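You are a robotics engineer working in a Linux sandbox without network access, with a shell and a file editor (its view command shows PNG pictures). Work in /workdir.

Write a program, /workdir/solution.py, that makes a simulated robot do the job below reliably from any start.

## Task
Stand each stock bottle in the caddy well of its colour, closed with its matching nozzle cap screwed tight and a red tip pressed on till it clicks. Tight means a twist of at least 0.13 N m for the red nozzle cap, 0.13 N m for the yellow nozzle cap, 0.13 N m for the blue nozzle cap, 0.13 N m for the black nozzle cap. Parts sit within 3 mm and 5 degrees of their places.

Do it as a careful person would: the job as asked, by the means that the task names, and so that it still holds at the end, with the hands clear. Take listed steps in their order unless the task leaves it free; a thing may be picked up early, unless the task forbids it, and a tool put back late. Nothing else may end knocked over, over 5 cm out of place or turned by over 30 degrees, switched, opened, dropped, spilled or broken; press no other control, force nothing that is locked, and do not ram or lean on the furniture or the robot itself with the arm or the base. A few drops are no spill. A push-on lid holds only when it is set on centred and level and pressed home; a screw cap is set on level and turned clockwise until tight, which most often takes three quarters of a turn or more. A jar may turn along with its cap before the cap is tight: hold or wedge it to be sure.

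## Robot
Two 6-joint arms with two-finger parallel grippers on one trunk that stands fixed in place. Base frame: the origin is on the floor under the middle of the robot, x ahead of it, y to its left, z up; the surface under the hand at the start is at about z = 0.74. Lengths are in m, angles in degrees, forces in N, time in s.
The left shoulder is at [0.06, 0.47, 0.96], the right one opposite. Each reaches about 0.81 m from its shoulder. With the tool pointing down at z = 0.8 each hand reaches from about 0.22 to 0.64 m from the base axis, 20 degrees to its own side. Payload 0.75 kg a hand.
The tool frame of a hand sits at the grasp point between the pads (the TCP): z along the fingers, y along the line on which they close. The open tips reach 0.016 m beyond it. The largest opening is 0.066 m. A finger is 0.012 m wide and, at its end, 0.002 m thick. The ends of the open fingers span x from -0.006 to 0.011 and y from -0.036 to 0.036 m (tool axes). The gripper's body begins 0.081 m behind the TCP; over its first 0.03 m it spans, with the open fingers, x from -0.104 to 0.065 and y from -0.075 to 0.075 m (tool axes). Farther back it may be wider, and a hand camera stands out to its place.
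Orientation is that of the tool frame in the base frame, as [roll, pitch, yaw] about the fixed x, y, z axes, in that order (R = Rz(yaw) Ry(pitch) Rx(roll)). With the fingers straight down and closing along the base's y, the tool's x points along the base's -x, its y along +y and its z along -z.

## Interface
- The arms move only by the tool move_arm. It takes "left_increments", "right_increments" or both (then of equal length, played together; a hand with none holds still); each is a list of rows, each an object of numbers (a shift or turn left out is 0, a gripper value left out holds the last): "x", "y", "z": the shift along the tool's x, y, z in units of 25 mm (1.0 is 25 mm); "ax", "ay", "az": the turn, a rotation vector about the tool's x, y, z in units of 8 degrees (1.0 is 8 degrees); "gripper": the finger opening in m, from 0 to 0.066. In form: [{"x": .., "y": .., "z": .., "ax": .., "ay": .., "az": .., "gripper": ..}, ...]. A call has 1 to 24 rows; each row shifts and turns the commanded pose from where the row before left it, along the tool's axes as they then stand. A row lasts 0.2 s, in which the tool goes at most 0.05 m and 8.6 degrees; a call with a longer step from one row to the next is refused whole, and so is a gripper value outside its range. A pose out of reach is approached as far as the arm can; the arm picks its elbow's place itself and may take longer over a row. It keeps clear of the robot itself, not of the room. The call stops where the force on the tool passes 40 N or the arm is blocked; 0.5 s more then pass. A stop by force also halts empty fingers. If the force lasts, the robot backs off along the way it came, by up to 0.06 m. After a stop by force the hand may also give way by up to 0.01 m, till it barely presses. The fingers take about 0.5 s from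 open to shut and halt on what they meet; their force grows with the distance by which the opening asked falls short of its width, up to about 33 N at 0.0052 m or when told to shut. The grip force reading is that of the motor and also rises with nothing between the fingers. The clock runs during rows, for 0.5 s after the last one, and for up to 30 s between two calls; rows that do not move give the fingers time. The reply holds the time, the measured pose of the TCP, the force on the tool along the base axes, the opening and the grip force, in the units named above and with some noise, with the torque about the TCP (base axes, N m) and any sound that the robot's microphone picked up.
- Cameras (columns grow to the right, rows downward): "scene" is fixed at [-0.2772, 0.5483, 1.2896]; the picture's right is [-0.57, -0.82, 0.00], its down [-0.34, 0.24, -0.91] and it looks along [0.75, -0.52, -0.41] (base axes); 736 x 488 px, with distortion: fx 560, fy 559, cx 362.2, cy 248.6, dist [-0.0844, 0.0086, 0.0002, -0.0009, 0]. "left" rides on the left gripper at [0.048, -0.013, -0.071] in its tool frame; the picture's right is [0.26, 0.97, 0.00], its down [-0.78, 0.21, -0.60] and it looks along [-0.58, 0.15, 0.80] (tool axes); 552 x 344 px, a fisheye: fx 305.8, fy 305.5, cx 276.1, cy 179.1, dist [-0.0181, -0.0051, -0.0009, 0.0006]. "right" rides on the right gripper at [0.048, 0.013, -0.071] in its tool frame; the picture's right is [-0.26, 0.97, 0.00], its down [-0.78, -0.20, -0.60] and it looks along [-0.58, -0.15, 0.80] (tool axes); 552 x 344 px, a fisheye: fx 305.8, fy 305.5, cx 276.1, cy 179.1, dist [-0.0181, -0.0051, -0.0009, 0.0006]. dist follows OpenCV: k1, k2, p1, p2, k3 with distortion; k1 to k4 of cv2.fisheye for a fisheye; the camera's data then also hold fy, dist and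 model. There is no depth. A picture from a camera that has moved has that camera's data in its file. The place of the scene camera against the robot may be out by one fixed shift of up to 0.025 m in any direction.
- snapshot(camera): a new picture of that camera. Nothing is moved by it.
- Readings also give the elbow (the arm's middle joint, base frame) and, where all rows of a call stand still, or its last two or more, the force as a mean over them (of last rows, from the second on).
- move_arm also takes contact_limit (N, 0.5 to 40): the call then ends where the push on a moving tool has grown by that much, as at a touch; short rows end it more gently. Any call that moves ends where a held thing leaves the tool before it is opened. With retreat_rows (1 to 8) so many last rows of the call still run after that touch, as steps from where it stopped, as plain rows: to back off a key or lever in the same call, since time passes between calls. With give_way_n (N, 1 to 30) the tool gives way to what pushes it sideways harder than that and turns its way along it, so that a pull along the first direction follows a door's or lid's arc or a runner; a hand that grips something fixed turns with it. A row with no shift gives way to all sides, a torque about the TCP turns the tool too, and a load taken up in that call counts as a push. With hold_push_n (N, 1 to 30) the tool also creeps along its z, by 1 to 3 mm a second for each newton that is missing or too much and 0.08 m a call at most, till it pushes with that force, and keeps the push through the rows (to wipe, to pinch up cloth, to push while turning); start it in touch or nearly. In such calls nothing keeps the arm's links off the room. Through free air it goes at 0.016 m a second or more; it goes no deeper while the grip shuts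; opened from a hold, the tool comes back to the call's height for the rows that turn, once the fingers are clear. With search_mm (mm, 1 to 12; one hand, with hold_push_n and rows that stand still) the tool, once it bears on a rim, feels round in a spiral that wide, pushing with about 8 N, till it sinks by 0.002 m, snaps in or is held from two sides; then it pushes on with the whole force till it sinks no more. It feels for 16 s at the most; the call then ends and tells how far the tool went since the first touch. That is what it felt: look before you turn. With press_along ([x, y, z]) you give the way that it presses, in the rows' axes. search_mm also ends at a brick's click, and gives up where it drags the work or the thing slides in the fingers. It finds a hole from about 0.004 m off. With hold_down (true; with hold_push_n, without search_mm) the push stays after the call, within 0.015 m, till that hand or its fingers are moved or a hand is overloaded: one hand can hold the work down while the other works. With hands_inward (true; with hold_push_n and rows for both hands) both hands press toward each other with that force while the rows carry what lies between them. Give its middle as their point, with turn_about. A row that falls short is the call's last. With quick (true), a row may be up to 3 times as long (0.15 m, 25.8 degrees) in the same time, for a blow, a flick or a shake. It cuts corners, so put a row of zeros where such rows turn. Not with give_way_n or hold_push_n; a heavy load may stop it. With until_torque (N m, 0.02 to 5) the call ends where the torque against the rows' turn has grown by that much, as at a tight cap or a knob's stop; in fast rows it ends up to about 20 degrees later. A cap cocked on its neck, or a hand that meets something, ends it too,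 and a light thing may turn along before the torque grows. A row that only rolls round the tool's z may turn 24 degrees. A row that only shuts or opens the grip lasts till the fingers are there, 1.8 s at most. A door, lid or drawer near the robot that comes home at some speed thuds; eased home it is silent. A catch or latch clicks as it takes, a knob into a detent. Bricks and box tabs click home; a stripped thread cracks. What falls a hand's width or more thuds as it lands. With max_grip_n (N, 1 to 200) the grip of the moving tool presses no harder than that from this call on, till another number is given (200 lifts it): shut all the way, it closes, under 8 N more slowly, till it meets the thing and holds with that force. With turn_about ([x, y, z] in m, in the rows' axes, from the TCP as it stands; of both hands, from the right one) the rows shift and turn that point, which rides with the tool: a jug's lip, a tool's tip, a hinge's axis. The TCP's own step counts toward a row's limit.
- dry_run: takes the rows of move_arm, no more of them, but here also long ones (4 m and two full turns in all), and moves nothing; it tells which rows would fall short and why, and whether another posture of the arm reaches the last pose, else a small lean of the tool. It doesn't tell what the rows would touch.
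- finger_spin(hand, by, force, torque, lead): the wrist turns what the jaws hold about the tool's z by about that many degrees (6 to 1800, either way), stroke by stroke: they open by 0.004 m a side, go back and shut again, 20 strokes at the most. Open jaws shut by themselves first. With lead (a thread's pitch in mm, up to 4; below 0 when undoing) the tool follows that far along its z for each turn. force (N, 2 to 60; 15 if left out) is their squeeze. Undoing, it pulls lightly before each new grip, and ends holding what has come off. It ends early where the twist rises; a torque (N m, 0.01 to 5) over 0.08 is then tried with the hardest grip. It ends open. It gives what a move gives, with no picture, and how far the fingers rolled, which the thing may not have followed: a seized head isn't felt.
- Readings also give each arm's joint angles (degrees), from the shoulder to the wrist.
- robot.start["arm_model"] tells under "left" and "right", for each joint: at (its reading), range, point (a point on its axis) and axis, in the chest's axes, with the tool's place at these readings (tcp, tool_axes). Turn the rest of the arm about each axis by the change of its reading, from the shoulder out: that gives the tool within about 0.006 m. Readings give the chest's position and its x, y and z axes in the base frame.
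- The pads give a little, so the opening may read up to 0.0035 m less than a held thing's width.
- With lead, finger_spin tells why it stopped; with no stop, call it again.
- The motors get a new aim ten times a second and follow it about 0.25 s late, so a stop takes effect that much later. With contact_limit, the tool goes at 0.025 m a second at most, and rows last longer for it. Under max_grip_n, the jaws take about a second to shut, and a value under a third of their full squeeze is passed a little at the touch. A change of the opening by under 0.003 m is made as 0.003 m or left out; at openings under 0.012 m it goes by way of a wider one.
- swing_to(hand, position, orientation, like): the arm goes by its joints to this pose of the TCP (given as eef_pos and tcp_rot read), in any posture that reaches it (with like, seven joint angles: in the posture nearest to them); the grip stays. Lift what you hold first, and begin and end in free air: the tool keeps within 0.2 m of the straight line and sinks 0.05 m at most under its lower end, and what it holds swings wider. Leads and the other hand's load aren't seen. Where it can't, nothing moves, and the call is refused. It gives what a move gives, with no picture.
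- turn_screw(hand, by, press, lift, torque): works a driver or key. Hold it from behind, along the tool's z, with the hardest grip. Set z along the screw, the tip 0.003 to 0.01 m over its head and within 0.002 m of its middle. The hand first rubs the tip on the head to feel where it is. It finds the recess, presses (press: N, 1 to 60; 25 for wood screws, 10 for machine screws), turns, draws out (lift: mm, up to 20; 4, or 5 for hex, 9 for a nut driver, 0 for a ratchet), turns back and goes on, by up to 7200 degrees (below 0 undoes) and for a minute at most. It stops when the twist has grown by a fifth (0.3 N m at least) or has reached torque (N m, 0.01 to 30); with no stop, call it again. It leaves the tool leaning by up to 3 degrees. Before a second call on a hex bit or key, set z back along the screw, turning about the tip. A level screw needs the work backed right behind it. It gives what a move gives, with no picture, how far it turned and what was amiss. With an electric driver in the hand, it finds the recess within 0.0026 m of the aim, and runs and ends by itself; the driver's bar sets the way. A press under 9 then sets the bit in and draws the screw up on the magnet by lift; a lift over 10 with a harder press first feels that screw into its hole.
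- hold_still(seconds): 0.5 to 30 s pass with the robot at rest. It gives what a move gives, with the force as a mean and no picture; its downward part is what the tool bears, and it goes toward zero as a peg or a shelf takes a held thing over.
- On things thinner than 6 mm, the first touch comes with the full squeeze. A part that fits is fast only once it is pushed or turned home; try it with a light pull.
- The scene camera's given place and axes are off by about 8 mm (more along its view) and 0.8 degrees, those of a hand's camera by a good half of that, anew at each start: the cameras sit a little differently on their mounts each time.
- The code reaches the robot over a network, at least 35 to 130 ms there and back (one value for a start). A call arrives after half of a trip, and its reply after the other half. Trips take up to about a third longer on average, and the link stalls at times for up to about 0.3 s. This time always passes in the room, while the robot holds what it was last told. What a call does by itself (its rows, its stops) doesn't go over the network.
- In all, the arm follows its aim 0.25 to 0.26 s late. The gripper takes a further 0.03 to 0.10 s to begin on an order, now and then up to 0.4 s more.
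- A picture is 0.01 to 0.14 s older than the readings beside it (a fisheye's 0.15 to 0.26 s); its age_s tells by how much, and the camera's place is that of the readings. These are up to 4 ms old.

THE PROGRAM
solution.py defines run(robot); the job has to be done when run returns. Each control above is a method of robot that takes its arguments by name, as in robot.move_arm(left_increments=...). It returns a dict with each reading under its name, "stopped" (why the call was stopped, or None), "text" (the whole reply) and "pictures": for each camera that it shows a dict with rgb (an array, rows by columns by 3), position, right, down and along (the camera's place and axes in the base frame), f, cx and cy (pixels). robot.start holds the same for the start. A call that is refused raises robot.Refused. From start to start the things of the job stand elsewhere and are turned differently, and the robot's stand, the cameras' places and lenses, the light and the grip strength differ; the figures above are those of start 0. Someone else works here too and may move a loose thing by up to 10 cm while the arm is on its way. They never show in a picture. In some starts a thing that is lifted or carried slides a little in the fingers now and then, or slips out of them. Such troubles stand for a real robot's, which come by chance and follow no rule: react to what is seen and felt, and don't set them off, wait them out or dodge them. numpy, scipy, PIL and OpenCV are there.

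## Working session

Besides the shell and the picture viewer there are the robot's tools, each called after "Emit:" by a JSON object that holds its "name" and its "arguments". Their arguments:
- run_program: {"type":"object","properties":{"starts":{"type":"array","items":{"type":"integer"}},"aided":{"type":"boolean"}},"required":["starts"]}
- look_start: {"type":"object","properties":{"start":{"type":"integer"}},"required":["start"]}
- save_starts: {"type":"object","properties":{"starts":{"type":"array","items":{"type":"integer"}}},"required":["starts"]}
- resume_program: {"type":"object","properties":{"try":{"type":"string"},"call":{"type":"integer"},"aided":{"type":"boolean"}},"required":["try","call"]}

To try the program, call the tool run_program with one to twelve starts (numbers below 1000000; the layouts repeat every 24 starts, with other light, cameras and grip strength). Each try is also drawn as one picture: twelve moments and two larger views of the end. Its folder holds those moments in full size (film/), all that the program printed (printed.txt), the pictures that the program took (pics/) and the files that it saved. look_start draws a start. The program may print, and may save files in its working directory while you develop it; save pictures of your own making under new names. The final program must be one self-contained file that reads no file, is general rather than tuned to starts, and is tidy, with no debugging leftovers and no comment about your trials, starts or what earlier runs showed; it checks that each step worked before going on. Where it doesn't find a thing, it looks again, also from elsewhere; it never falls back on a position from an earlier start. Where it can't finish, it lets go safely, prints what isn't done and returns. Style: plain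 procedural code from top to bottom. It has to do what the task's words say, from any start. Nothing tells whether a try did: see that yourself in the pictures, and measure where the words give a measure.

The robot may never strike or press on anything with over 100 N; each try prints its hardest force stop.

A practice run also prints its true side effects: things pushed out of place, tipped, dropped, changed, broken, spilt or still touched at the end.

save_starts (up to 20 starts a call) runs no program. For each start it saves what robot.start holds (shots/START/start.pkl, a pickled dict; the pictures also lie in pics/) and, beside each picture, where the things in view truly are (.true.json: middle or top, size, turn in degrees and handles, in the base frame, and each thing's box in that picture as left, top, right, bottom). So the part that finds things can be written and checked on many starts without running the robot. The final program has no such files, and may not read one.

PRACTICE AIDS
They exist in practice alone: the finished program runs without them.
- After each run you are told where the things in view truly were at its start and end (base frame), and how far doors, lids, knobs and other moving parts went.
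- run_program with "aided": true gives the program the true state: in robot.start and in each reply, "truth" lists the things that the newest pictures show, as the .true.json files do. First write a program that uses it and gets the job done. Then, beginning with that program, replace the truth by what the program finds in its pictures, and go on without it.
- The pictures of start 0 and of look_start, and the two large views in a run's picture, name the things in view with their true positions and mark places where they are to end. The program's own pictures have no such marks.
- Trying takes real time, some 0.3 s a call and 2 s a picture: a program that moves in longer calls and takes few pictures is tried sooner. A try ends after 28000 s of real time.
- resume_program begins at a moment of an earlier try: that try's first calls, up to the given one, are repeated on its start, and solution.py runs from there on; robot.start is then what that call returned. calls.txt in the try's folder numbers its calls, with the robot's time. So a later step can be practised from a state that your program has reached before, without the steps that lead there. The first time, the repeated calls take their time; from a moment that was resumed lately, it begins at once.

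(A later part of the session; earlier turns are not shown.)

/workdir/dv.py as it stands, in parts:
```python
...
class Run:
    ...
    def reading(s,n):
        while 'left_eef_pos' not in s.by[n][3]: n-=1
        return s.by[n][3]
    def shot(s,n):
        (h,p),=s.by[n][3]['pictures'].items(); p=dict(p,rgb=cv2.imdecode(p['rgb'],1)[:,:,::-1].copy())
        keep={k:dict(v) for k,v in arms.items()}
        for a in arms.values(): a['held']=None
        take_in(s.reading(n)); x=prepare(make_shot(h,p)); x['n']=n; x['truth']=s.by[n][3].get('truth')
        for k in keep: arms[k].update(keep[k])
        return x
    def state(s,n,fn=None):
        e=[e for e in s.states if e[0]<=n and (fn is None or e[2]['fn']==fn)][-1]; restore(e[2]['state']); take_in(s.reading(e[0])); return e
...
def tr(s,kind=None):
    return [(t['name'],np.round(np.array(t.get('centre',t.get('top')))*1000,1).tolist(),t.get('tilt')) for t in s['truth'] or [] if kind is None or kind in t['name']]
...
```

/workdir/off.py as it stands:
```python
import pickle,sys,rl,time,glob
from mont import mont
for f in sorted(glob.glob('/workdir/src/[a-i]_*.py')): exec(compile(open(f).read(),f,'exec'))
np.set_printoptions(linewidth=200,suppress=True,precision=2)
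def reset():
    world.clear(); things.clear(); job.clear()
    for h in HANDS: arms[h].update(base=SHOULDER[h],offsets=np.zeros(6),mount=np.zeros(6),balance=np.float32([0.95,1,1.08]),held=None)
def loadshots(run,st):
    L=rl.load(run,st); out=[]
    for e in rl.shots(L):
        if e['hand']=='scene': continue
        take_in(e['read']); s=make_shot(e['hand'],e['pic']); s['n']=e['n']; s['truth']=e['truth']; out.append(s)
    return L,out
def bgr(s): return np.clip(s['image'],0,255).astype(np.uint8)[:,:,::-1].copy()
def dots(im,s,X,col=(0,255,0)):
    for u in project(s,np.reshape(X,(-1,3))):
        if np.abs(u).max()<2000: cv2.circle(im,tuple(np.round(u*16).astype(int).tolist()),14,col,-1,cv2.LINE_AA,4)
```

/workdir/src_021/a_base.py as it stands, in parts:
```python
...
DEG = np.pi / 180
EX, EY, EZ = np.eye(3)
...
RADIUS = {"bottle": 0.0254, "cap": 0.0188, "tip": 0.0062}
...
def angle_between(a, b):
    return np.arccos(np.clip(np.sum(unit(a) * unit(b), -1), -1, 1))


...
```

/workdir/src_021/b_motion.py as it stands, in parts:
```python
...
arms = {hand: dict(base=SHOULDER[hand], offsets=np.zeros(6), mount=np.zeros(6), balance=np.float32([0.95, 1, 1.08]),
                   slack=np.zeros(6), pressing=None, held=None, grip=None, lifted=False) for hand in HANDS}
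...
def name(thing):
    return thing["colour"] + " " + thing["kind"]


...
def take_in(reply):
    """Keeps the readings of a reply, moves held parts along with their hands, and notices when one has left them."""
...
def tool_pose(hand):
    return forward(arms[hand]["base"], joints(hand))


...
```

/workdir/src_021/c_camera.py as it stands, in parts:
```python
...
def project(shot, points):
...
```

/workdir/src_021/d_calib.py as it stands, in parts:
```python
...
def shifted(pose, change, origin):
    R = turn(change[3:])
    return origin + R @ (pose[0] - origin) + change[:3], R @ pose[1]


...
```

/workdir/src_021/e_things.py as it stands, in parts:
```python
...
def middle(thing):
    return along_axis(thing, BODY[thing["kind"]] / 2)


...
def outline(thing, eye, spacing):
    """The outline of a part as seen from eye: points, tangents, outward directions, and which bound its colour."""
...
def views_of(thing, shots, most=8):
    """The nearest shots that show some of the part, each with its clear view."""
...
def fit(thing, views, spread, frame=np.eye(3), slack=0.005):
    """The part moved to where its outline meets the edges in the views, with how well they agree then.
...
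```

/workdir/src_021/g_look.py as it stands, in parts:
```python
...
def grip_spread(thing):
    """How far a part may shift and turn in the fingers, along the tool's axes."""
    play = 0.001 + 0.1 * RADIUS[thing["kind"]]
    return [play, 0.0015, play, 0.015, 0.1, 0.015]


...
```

```bash
cd /workdir; grep -n -E '!!|UNSETTLED|ABSENT' runs/021_start*/trace.txt | cut -c1-170; sed -n 1,50p runs/021_start160/trace.txt | cut -c1-200
```

```text
runs/021_start122/trace.txt:137:273 527 .... !! the red cap is not where it was 
runs/021_start148/trace.txt:201:341 704 ...  UNSETTLED [-1.   1.8  0.6] F[-1.   0.3  0.4] o22.1  
runs/021_start149/trace.txt:36:84 182 .... !! the blue cap is not where it was 
runs/021_start154/trace.txt:321:552 1051 ...  UNSETTLED [ 0.1 -1.8  1.7] F[-2.   2.4  8.4] o23.0  
runs/021_start154/trace.txt:422:731 1428 ...  UNSETTLED [3.6 3.4 2.1] F[1.6 1.  7.3] o18.9  
runs/021_start155/trace.txt:29:119 252 ...  UNSETTLED [-0.4 -0.4  2. ] F[ 1.3 -0.8  0.4] o65.0  
runs/021_start155/trace.txt:130:300 598 ...  UNSETTLED [ 1.8  0.7 -0.8] F[-1.1  2.4  1.7] o65.0  
runs/021_start155/trace.txt:265:530 1027 ...  UNSETTLED [-0.7 -2.   0.6] F[-5.6  1.2  8.1] o22.4  
runs/021_start157/trace.txt:387:617 1200 .... !! the yellow cap is not where it was 
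runs/021_start159/trace.txt:399:677 1299 ... !! the red tip is not where it was 
runs/021_start160/trace.txt:123:269 549 .... !! the black bottle is not where it was 
runs/021_start160/trace.txt:266:547 1077 .... !! the blue cap is not where it was 
runs/021_start160/trace.txt:310:694 1382 ... !! the red tip has slipped out of the fingers 
runs/021_start162/trace.txt:83:170 351 ...  UNSETTLED [ 0.9 -1.7  1.8] F[-2.8  0.7 11.3] o22.2  
runs/021_start163/trace.txt:300:532 1017 ...  UNSETTLED [-1.8 -1.1 -0.4] F[-2.8 -1.6  0.4] o18.3  
runs/021_start165/trace.txt:36:82 179 .... !! the black cap is not where it was 
0 0  survey
54 108  work
54 108 . take_stock
54 108 .  stock missing []
54 108 . close_bottle yellow bottle1
54 108 .. bring_to_station yellow bottle1
54 108 ... grasp yellow bottle1
58 143 ....  fit yellow bottle [58] d [ 0.3 -0.5 -0.1] 0.1 m0.90 a0.62 c0.26
61 148 ....  shut left [129. -20. 6.0 65] cost 0.3 e [ 0.6 -0.8 -0.7] F[-0.9  1.   1.9] o49.6   29.3
62 150 ... set_down left
66 159 ....  grip yellow bottle [66] (array([ 1.3, -0.9,  0.2]), np.float64(0.8))
74 167 ....  near e [0.4 0.5 0.9] 0.1 F[ 3.3 -5.7 -3.5] o49.6  
75 168 ....  bear (1, 2.5, 2.5) e [-1.1 -1.   0.4] 0.2 F[-0.5  3.7  1.8] o49.6  
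75 168 .... let_go left
78 173 .. set_cap_on yellow bottle1 yellow cap5
78 173 ... grasp yellow cap5
83 185 ....  fit yellow cap [83] d [0.8 1.  0.2] 0.0 m0.93 a0.91 c0.93
89 192 ....  shut right [7. 0. 10.0 54] cost 2.3 e [ 1.6  1.7 -0.3] F[ 4.6  1.6 -1.1] o37.7   28.5
90 195 ... aim right yellow bottle1
94 206 ....  grip yellow cap [94] (array([ 0.3, -0.3, -2.9]), np.float64(0.4))
94 206 .... side_shots right
99 217 ....  fit yellow bottle [94, 98] d [-0. -0.  0.] 0.0 m0.96 a0.55 c0.18
99 217 ....  line_up held [ 1.1  0.1 -0.9] base [-0.2 -3.1  0.7] side [-0.3 -0.8  0.5] True [119, 120, 120, 121, 120, 65, 25, 22, 60, 66, 119, 120, 120, 120, 119, 120, 118, 118]
102 223 ...  near e [-0.9  0.3  0.1] 0.2 F[3.9 5.4 0. ] o37.7  
103 225 ...  bear (2, 5, 5) e [-0.  -0.1 -0.9] 0.2 F[-0.8 -0.5  7.7] o37.7  
103 225 ... let_go right
106 230 .. grasp yellow bottle1
111 241 ...  fit yellow bottle [111] d [ 0.6 -0.  -0. ] 0.2 m0.88 a0.81 c0.68
115 246 ...  shut left [89. -85. 4.0 65] cost 0.6 e [ 0.1 -0.9 -1.5] F[-1.6  2.2  2. ] o50.3   28.4
115 246 .. screw_tight yellow cap5
120 257 ...  fit yellow cap [120] d [ 0.9 -2.7 -0.1] 0.0 m0.92 a0.86 c0.88
124 260 ...  bear (2.5, 5) e [ 0.1  0.4 -2.2] 0.1 F[0.6 3.3 6.5] o37.4  
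125 264 ...  spin 110 turned 110 T 0.11 e [-0.5 -1.9 -2.4] F[-1.1 -1.8  4.8] o37.4  
126 267 ...  spin 110 turned 220 T 0.11 e [-2.6 -0.1 -2.5] F[-1.8 -2.7  4.2] o37.4  
127 270 ...  spin 95 turned 315 T 0.08 e [-1.6  0.9 -2.4] F[0.1 3.7 6.8] o37.4  
136 288 ...  bear (2.5, 5) e [-0.9 -0.  -0.6] 0.3 F[-1.3  0.6  7.9] o37.2  
137 292 ...  spin 110 turned 424 T 0.12 e [-0.7 -1.3 -0.7] F[-1.3 -4.5  8.1] o37.2  
138 293 ...  spin 110 turned 451 T -0.3 e [-1.1 -0.8 -0.6] F[ 0.  -0.8  0.6] o37.2 stopped in row 4 (right ha
139 294 ...  spin 4 turned 453 T 0.8 e [-1.3 -1.  -0.7] F[-4.4 -5.   5.5] o37.4  
142 297 ...  twist 0.74
142 297 ... let_go right
145 302 .. let_go left
147 305 . press_tip_on yellow bottle1
147 305 .. grasp red tip9
154 334 ...  fit red tip [154] d [-2.   1.6  0. ] 0.9 m0.92 a0.86 c0.92
154 334 ...  fit red tip [154] d [0.3 0.2 0. ] 2.5 m0.60 a0.53 c0.76
154 334 ...  fit red tip [154] d [-6.7  0.1  0. ] 2.6 m0.60 a0.51 c0.76
154 334 ...  fit red tip [154] d [-3.2 -5.9  0. ] 2.5 m0.62 a0.53 c0.76
154 334 ...  fit red tip [154] d [ 3.7 -5.9  0. ] 0.5 m0.59 a0.51 c0.76
154 334 ...  fit red tip [154] d [7.2 0.2 0. ] 0.1 m0.62 a0.52 c0.76
```

View /workdir/runs/021_start160/film.png

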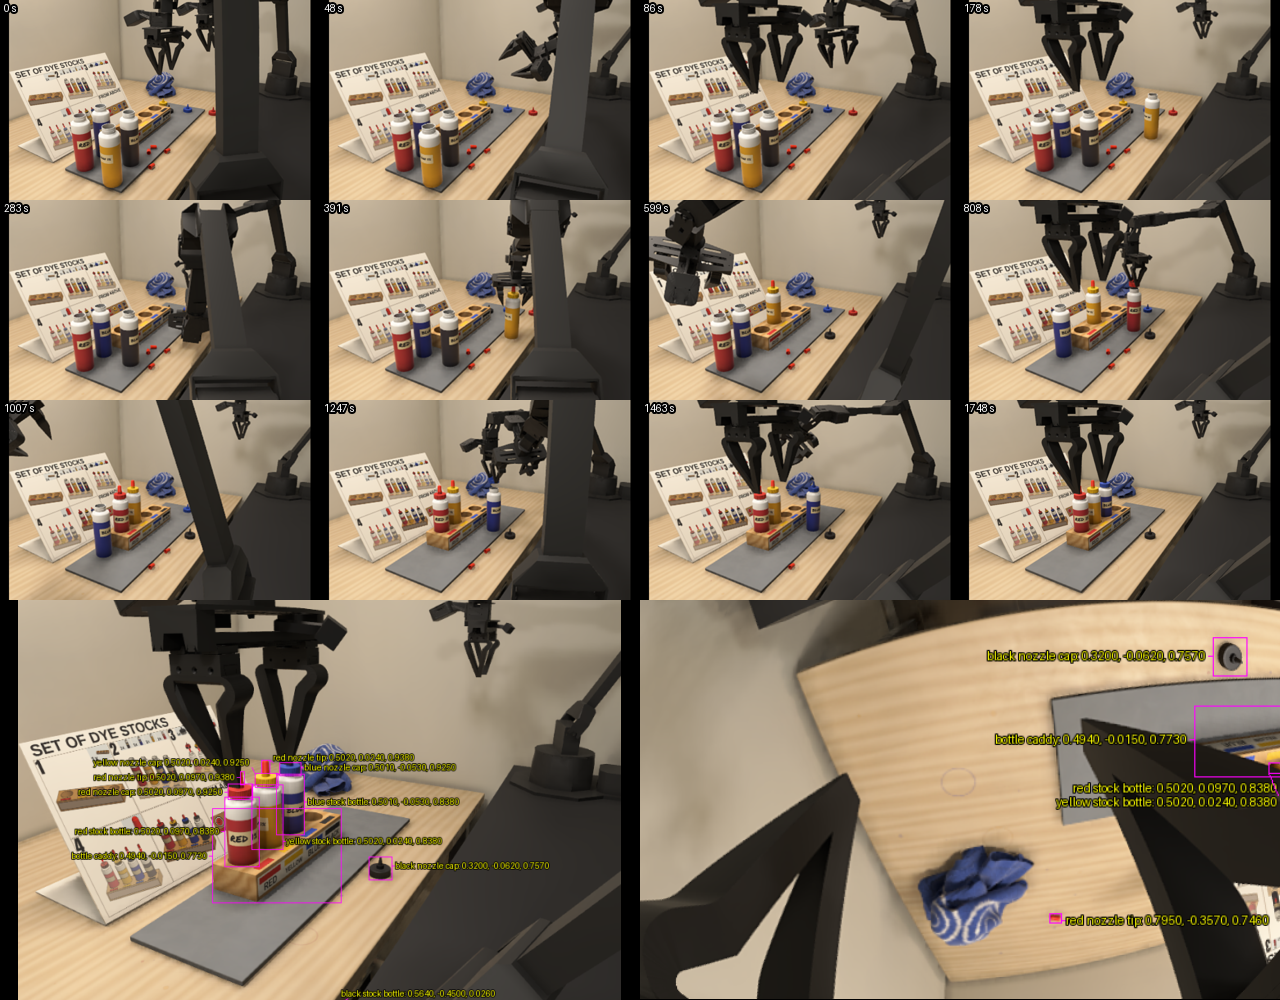

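```bash
cd /workdir; sed -n 104,126p runs/021_start160/trace.txt | cut -c1-200; cat lg.py; ./py lg.py 21 160 236 270 'black stock' | cut -c1-220
```

```text
227 464 .. bring_to_station black bottle3
227 464 ... grasp black bottle3
231 480 ....  fit black bottle [231] d [ 0.2 -1.4 -0.1] 0.1 m0.94 a0.79 c0.30
237 488 ....  shut left [130. -20. 6.0 65] cost 0.3 e [ 0.6 -1.2  0.4] F[ 1.6 -2.2 -0.1] o50.2   29.2
238 490 ... set_down left
241 495 ....  grip black bottle [241] (array([-69.6,  -0.5,   0. ]), np.float64(59.0))
245 507 ....  grip black bottle [245] (array([ 1. ,  3. , -2.6]), np.float64(0.8))
247 508 ....  near e [0.2 0.5 0.5] 0.3 F[ 0.8 -0.7 -0.2] o49.6  
248 510 ....  bear (1, 2.5, 2.5) e [  1.2   6.  -10.5] 2.0 F[-1.9  2.1 -1.5] o49.6  
248 510 .... let_go left
251 514 .. set_cap_on black bottle3 black cap7
251 514 ... grasp black cap7
256 525 ....  fit black cap [256] d [-0.5 -0.1  0.1] 0.0 m0.92 a0.74 c0.29
260 530 ....  shut right [7. 0. 10.0 54] cost 1.7 e [-1.5 -0.1 -0.9] F[-1.8 -0.5  2.8] o37.6   28.6
261 533 ... aim right black bottle3
264 538 ....  grip black cap [264] (array([ 0.1, -0.3, -0.8]), np.float64(1.4))
264 538 .... side_shots right
269 549 ....  fit black bottle [264, 268] d [-0.  0.  0.] 0.0 m0.30 a0.11 c-0.03
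269 549 ....  line_up held [ 1.1 -0.  -1. ] base [2.5 5.8 0.2] side [-0.3 -1.   0. ] False [-24, -23, -24, -23, -26, -25, -25, -17, -21, -20, -23, -27, -23, -27, -22, -24, -26, -25]
269 549 .... !! the black bottle is not where it was 
269 549 . free_hands
269 549 .. seek black bottle3
290 568 .. lay_aside right
# lg.py RUN START FROM TO PATTERN : calls with truth of things matching
from dv import *
r=Run(int(sys.argv[1]),int(sys.argv[2])); pat=sys.argv[5:] 
for n in range(int(sys.argv[3]),int(sys.argv[4])+1):
    if n not in r.by: break
    e=r.by[n]; R=e[3]
    if 'left_eef_pos' in R:
        k=[k for k in e[2] if 'incr' in k]; h=k[0].split('_')[0] if k else None
        T=[(np.round(np.array(t['centre'])*1000).astype(int).tolist(),t.get('tilt','')) for t in R.get('truth') or [] if any(p in t['name'] for p in pat)]
        print(n,e[1][:4],*( [h[0],len(e[2][k[0]]),np.round(np.array(R[h+'_eef_pos'])*1000,1),R[h+'_contact_force'],R[h+'_opening']] if h else []),R['t'],R.get('heard',''),(R['stopped'] or '')[:40],*T)
236 move l 2 [406.1 192.  885. ] [2.3, -2.1, -0.6] 0.0646 486.4   ([405, 189, 830], 0)
237 move l 1 [406.8 193.1 885.1] [1.6, -2.2, -0.1] 0.0502 487.8   ([405, 189, 830], 0)
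238 move l 8 [406.4 193.7 925.6] [0.9, -1.1, -5.2] 0.0496 490.0   ([401, 193, 854], 1)
239 move l 18 [324.2 -56.3 906.5] [-3.4, 5.9, -3.0] 0.0496 494.3   ([319, -59, 834], 0)
240 hold 495.4   ([319, -59, 834], 0)
242 move l 24 [322.6 -46.8 955.8] [1.6, -1.4, -3.9] 0.0498 503.4   ([286, -99, 910], 49)
243 move l 8 [324.4 -47.  915.1] [0.0, -1.1, 0.4] 0.0496 505.6   ([294, -102, 868], 47)
244 hold 506.7   ([294, -101, 868], 47)
246 move l 2 [326.7 -49.2 892. ] [-0.4, -0.5, -0.5] 0.0496 507.8   ([296, -104, 845], 47)
247 move l 1 [327.1 -48.  887.6] [0.8, -0.7, -0.2] 0.0496 508.5   ([297, -103, 841], 47)
248 move l 5 [328.  -42.5 871.5] [-1.9, 2.1, -1.5] 0.0496 510.1   ([298, -95, 822], 45)
249 move l 2 [328.6 -42.4 870.2] [1.2, -0.8, -0.8] 0.0496 511.1   ([299, -95, 821], 44)
250 move l 1 [328.5 -42.2 869.9] [-1.6, 1.4, 0.0] 0.0648 512.1   ([175, -31, 570], 32)
251 move l 8 [341.5 -21.4 912. ] [4.8, -5.4, -1.4] 0.0648 514.3 thud, thud, thud  ([562, -480, 26], 90)
252 move l 18 [ 233.9  420.  1084.1] [1.5, -1.0, 2.0] 0.0648 519.5   ([564, -450, 26], 90)
253 move r 1 [ 246.2 -418.4 1081. ] [1.5, 0.1, -0.2] 0.0541 520.5   ([564, -450, 26], 90)
254 move r 16 [ 487.2 -217.2  814.9] [-4.5, -2.8, 0.9] 0.0541 524.4   ([564, -450, 26], 90)
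255 hold 525.4   ([564, -450, 26], 90)
257 move r 2 [ 484.6 -212.6  793.5] [0.9, 0.9, 1.2] 0.0541 526.5   ([564, -450, 26], 90)
258 move r 2 [ 484.2 -212.7  792.4] [-0.1, -0.6, 2.0] 0.0541 527.5   ([564, -450, 26], 90)
259 move r 7 [ 483.4 -213.2  768.4] [0.8, 0.7, 0.4] 0.0541 529.5   ([564, -450, 26], 90)
260 move r 1 [ 482.9 -213.9  767.1] [-1.8, -0.5, 2.8] 0.0376 530.4   ([564, -450, 26], 90)
261 move r 8 [ 482.4 -215.2  810.7] [-0.5, 0.6, -2.4] 0.0376 532.6   ([564, -450, 26], 90)
262 move r 18 [318.  -54.4 940.3] [2.5, 2.8, -0.7] 0.0372 536.9   ([564, -450, 26], 90)
263 hold 538.1   ([564, -450, 26], 90)
265 move l 1 [ 233.2  421.1 1082.9] [1.0, -1.1, -0.1] 0.0648 539.0   ([564, -450, 26], 90)
266 move l 18 [233.6  17.6 983.9] [-0.3, 1.3, 0.3] 0.0648 543.3   ([564, -450, 26], 90)
267 hold 544.3   ([564, -450, 26], 90)
269 move l 18 [ 233.2  420.4 1082.5] [1.1, -1.3, 1.0] 0.0648 548.7   ([564, -450, 26], 90)
270 move l 1 [ 232.7  420.6 1082. ] [0.9, -1.4, 1.2] 0.0648 552.7   ([564, -450, 26], 90)
```

```bash
cd /workdir; cat > t46.py <<'E'
from dv import *
run,st,n=map(int,sys.argv[1:4])
r=Run(run,st); e=r.state(n); take_in(r.reading(n)); s=r.shot(n); hand=s['hand']
thing,(p,R)=arms[hand]['held'],tool_pose(hand)
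print(name(thing),middle(thing)*1000,tr(s,thing['colour']))
step, pivot = 0.5 * RADIUS[thing["kind"]], p + R @ [0.0034, 0, 0.01]
shots=[s]; best = fit(thing, views_of(thing, shots), grip_spread(thing), R, slack=0.006); out=[(best['evidence'],0,0,0,best)]
for angle, along, across in itertools.product(range(-60, 61, 15), range(-2, 3), range(-1, 2)):
    at, axis = shifted((thing["p"], thing["axis"]), np.r_[0, 0, 0, angle * DEG * R[:, 1]], pivot)
    guess = dict(thing, p=at + step * (along * axis + 0.8 * across * np.cross(axis, R[:, 1])), axis=axis)
    seen = fit(guess, views_of(guess, shots), grip_spread(thing), R, slack=0.6 * step)
    out.append((seen["evidence"] - abs(angle) / 10 - abs(along) - abs(across),angle,along,across,seen))
show=[out[0]]+sorted(out[1:],key=lambda e:-e[0])[:4]+sorted([o for o in out[1:] if o[1]==0],key=lambda e:-e[0])[:3]
ims=[]
for m,a,l,c,f in show:
    print('%.1f'%m,a,l,c,(middle(f)*1000).round(),'tilt %.0f'%(angle_between(f['axis'],EZ)/DEG),'shown',f['shown'],'m%.2f a%.2f c%.2f'%(f['match'],f['agreement'],f['contrast']))
    im=(bgr(s)*(0.6+0.4*s['clear'][...,None])).astype(np.uint8)
    for u in project(s,outline(f,s['at'],.003)[0]): cv2.circle(im,tuple(np.round(u).astype(int).tolist()),1,(0,255,0),-1)
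    ims.append(im)
cv2.imwrite('v/a.png',np.vstack([np.hstack([bgr(s).astype(np.uint8),(np.dstack([s['maps'][thing['colour']]]*3)*255).astype(np.uint8)]),np.hstack(ims[:2]),np.hstack([ims[2],ims[5]])]))
E
./py t46.py 21 160 241
```

```text
black bottle [318.04 -64.61 829.44] [('black stock bottle', [319.0, -59.0, 834.0], 0), ('black nozzle cap', [484.0, -222.0, 766.0], 0)]
-5.6 0 0 0 [316. -62. 829.] tilt 1 shown 94 m0.55 a0.49 c0.01
59.3 -60 -1 0 [ 350. -121.  854.] tilt 59 shown 138 m0.82 a0.91 c0.33
58.2 -60 0 0 [ 347. -116.  857.] tilt 59 shown 134 m0.83 a0.92 c0.34
53.3 -60 2 0 [336. -96. 871.] tilt 59 shown 117 m0.84 a0.90 c0.35
51.7 -60 1 0 [ 341. -106.  864.] tilt 59 shown 125 m0.78 a0.91 c0.35
30.4 0 -1 1 [315. -61. 812.] tilt 1 shown 84 m0.91 a0.73 c0.06
28.8 0 -1 0 [316. -62. 813.] tilt 1 shown 84 m0.89 a0.68 c0.06
28.6 0 -2 0 [316. -62. 813.] tilt 1 shown 82 m0.90 a0.70 c0.06
```

View /workdir/v/a.png

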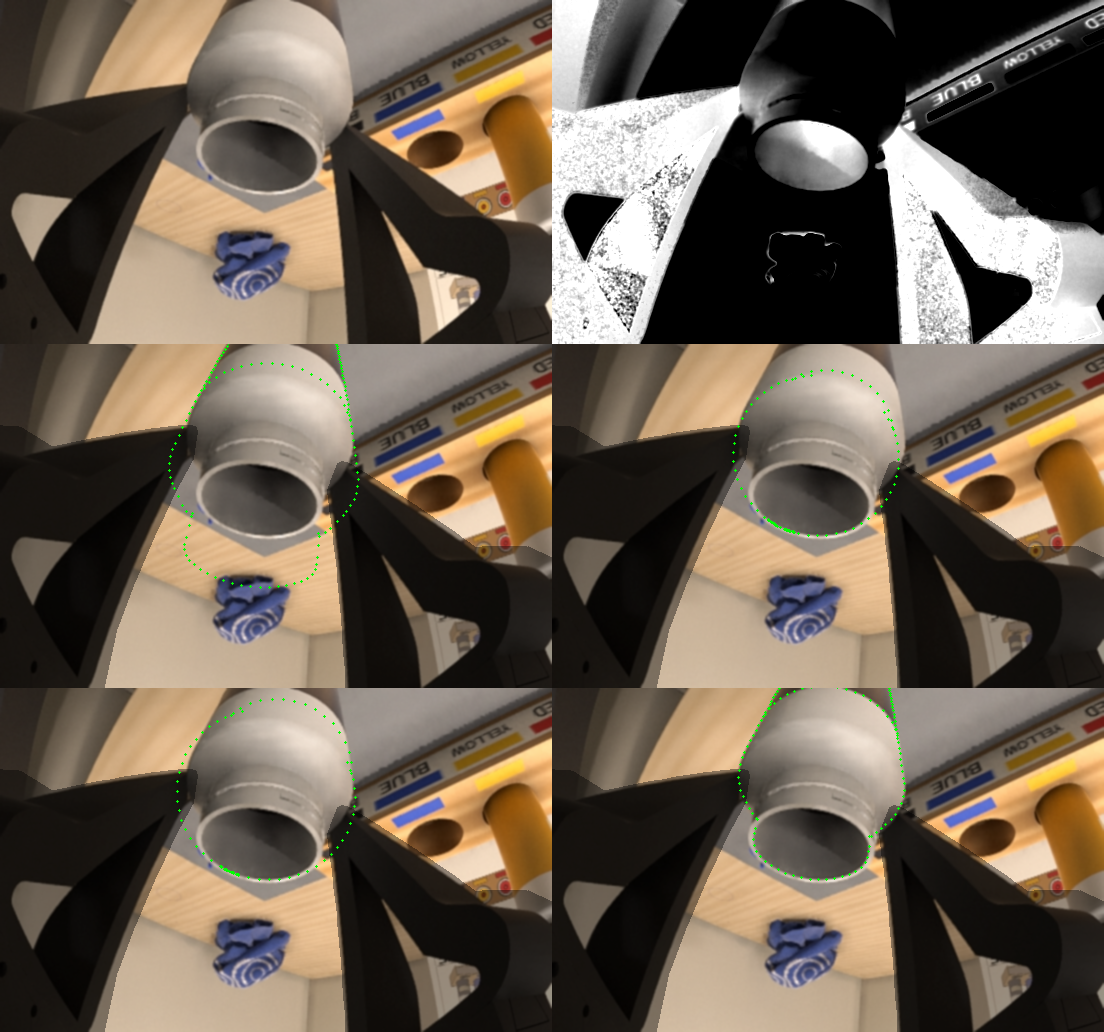

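```bash
cd /workdir; sed -n 300,316p runs/021_start160/trace.txt | cut -c1-200; ./py lg.py 21 160 688 702 'nozzle tip' | cut -c1-260; grep -h -A0 'slipped' runs/01[789]_*/trace.txt runs/021*/trace.txt
```

```text
668 1335 ...  spin 110 turned 454 T -0.33 e [-0.3 -0.3  0.5] F[0.1 1.2 4. ] o37.6 stopped in row 5 (right hand)
669 1336 ...  spin 4 turned 457 T 0.32 e [0.1 0.3 0.6] F[-3.1 -4.7  4.6] o37.6  
672 1339 ...  twist 0.33
672 1339 ... let_go right
675 1343 .. let_go left
677 1347 . press_tip_on blue bottle2
677 1347 .. grasp red tip8
683 1362 ...  fit red tip [683] d [-1.4 -0.9  0.2] 5.5 m0.76 a0.72 c0.90
691 1371 ...  shut left [10. -99. 15.0 22] cost 10.9 e [-0.7 -0.1  0.1] F[-2.6  3.2  3.9] o10.4   29.5
692 1373 .. aim left blue bottle2
694 1382 ... !! the red tip has slipped out of the fingers 
694 1382 . free_hands
694 1382 .. let_go left
697 1390 . survey
753 1502 .  caddy [701, 705, 708, 711, 714, 717, 720, 723, 729, 733, 736, 739, 742, 745, 748, 751] [ 0.3 -0.2  0.1] 0.98
753 1502 .  fit red bottle [708, 736, 751, 723, 714, 701, 720, 705] d [ 0.2 -0.1 -0.2] 0.7 m0.95 a0.74 c0.50
753 1502 .  fit red tip [708, 723, 714, 701, 711, 705, 717, 729] d [1.3 0.3 0.1] 0.1 m0.93 a0.69 c0.49
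688 move l 2 [337.5  63.  760. ] [-1.0, -3.6, 3.0] 0.0223 1367.8   ([344, 70, 746], 93) ([502, 24, 938], 0) ([502, 97, 938], 0) ([345, 169, 746], 93)
689 move l 2 [337.2  64.9 760.1] [-2.7, 3.6, 3.7] 0.0223 1368.8   ([344, 70, 746], 93) ([502, 24, 938], 0) ([502, 97, 938], 0) ([345, 169, 746], 93)
690 move l 2 [337.2  64.9 760.1] [-3.0, 4.0, 5.8] 0.0223 1369.7   ([344, 70, 746], 93) ([502, 24, 938], 0) ([502, 97, 938], 0) ([345, 169, 746], 93)
691 move l 1 [338.4  65.9 759.2] [-2.6, 3.2, 3.9] 0.0104 1370.7   ([343, 74, 746], 92) ([502, 24, 938], 0) ([502, 97, 938], 0) ([345, 169, 746], 93)
692 move l 8 [340.7  68.7 800.3] [1.5, -4.6, -3.7] 0.0104 1372.8   ([345, 77, 787], 92) ([502, 24, 938], 0) ([502, 97, 938], 0) ([345, 169, 746], 93)
693 move l 24 [389.4 -74.1 996.4] [3.1, -6.9, 0.3] 0.0102 1378.4   ([394, -86, 983], 32) ([502, 24, 938], 0) ([502, 97, 938], 0) ([345, 169, 746], 93)
694 move l 24 [ 396.5  -60.6 1129.3] [-0.1, 0.8, 1.6] 0.0 1382.1 thud stopped in row 16 (left hand): the held  ([760, -385, 767], 167) ([502, 24, 938], 0) ([502, 97, 938], 0) ([345, 169, 746], 93)
695 move l 1 [ 396.6  -60.5 1129.5] [0.3, 0.6, 0.8] 0.0121 1383.0   ([795, -357, 746], 93) ([502, 24, 938], 0) ([502, 97, 938], 0) ([345, 169, 746], 93)
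696 move l 8 [ 374.5  -26.8 1115.2] [2.4, -3.9, -0.8] 0.0121 1385.2   ([795, -357, 746], 93) ([502, 24, 938], 0) ([502, 97, 938], 0) ([345, 169, 746], 93)
697 move l 20 [ 234.3  421.  1080.9] [1.2, -0.9, 1.1] 0.0121 1389.8   ([795, -357, 746], 93) ([502, 24, 938], 0) ([502, 97, 938], 0) ([345, 169, 746], 93)
698 move l 1 [ 233.2  421.4 1080.7] [2.3, -1.2, 2.2] 0.066 1391.0   ([795, -357, 746], 93) ([502, 24, 938], 0) ([502, 97, 938], 0) ([345, 169, 746], 93)
699 move l 12 [ 222.   169.8 1009.7] [-0.2, 3.5, -1.0] 0.066 1394.0   ([795, -357, 746], 93) ([502, 24, 938], 0) ([502, 97, 938], 0) ([345, 169, 746], 93)
700 hold 1395.1   ([795, -357, 746], 93) ([502, 24, 938], 0) ([502, 97, 938], 0) ([345, 169, 746], 93)
702 move l 24 [ 470.6  377.7 1027.7] [3.3, -0.7, 0.1] 0.066 1400.8   ([795, -357, 746], 93) ([502, 24, 938], 0) ([502, 97, 938], 0) ([345, 169, 746], 93)
185 372 ... !! the black bottle has slipped out of the fingers 
--
803 1553 .... !! the yellow bottle has slipped out of the fingers 
--
694 1382 ... !! the red tip has slipped out of the fingers 
```

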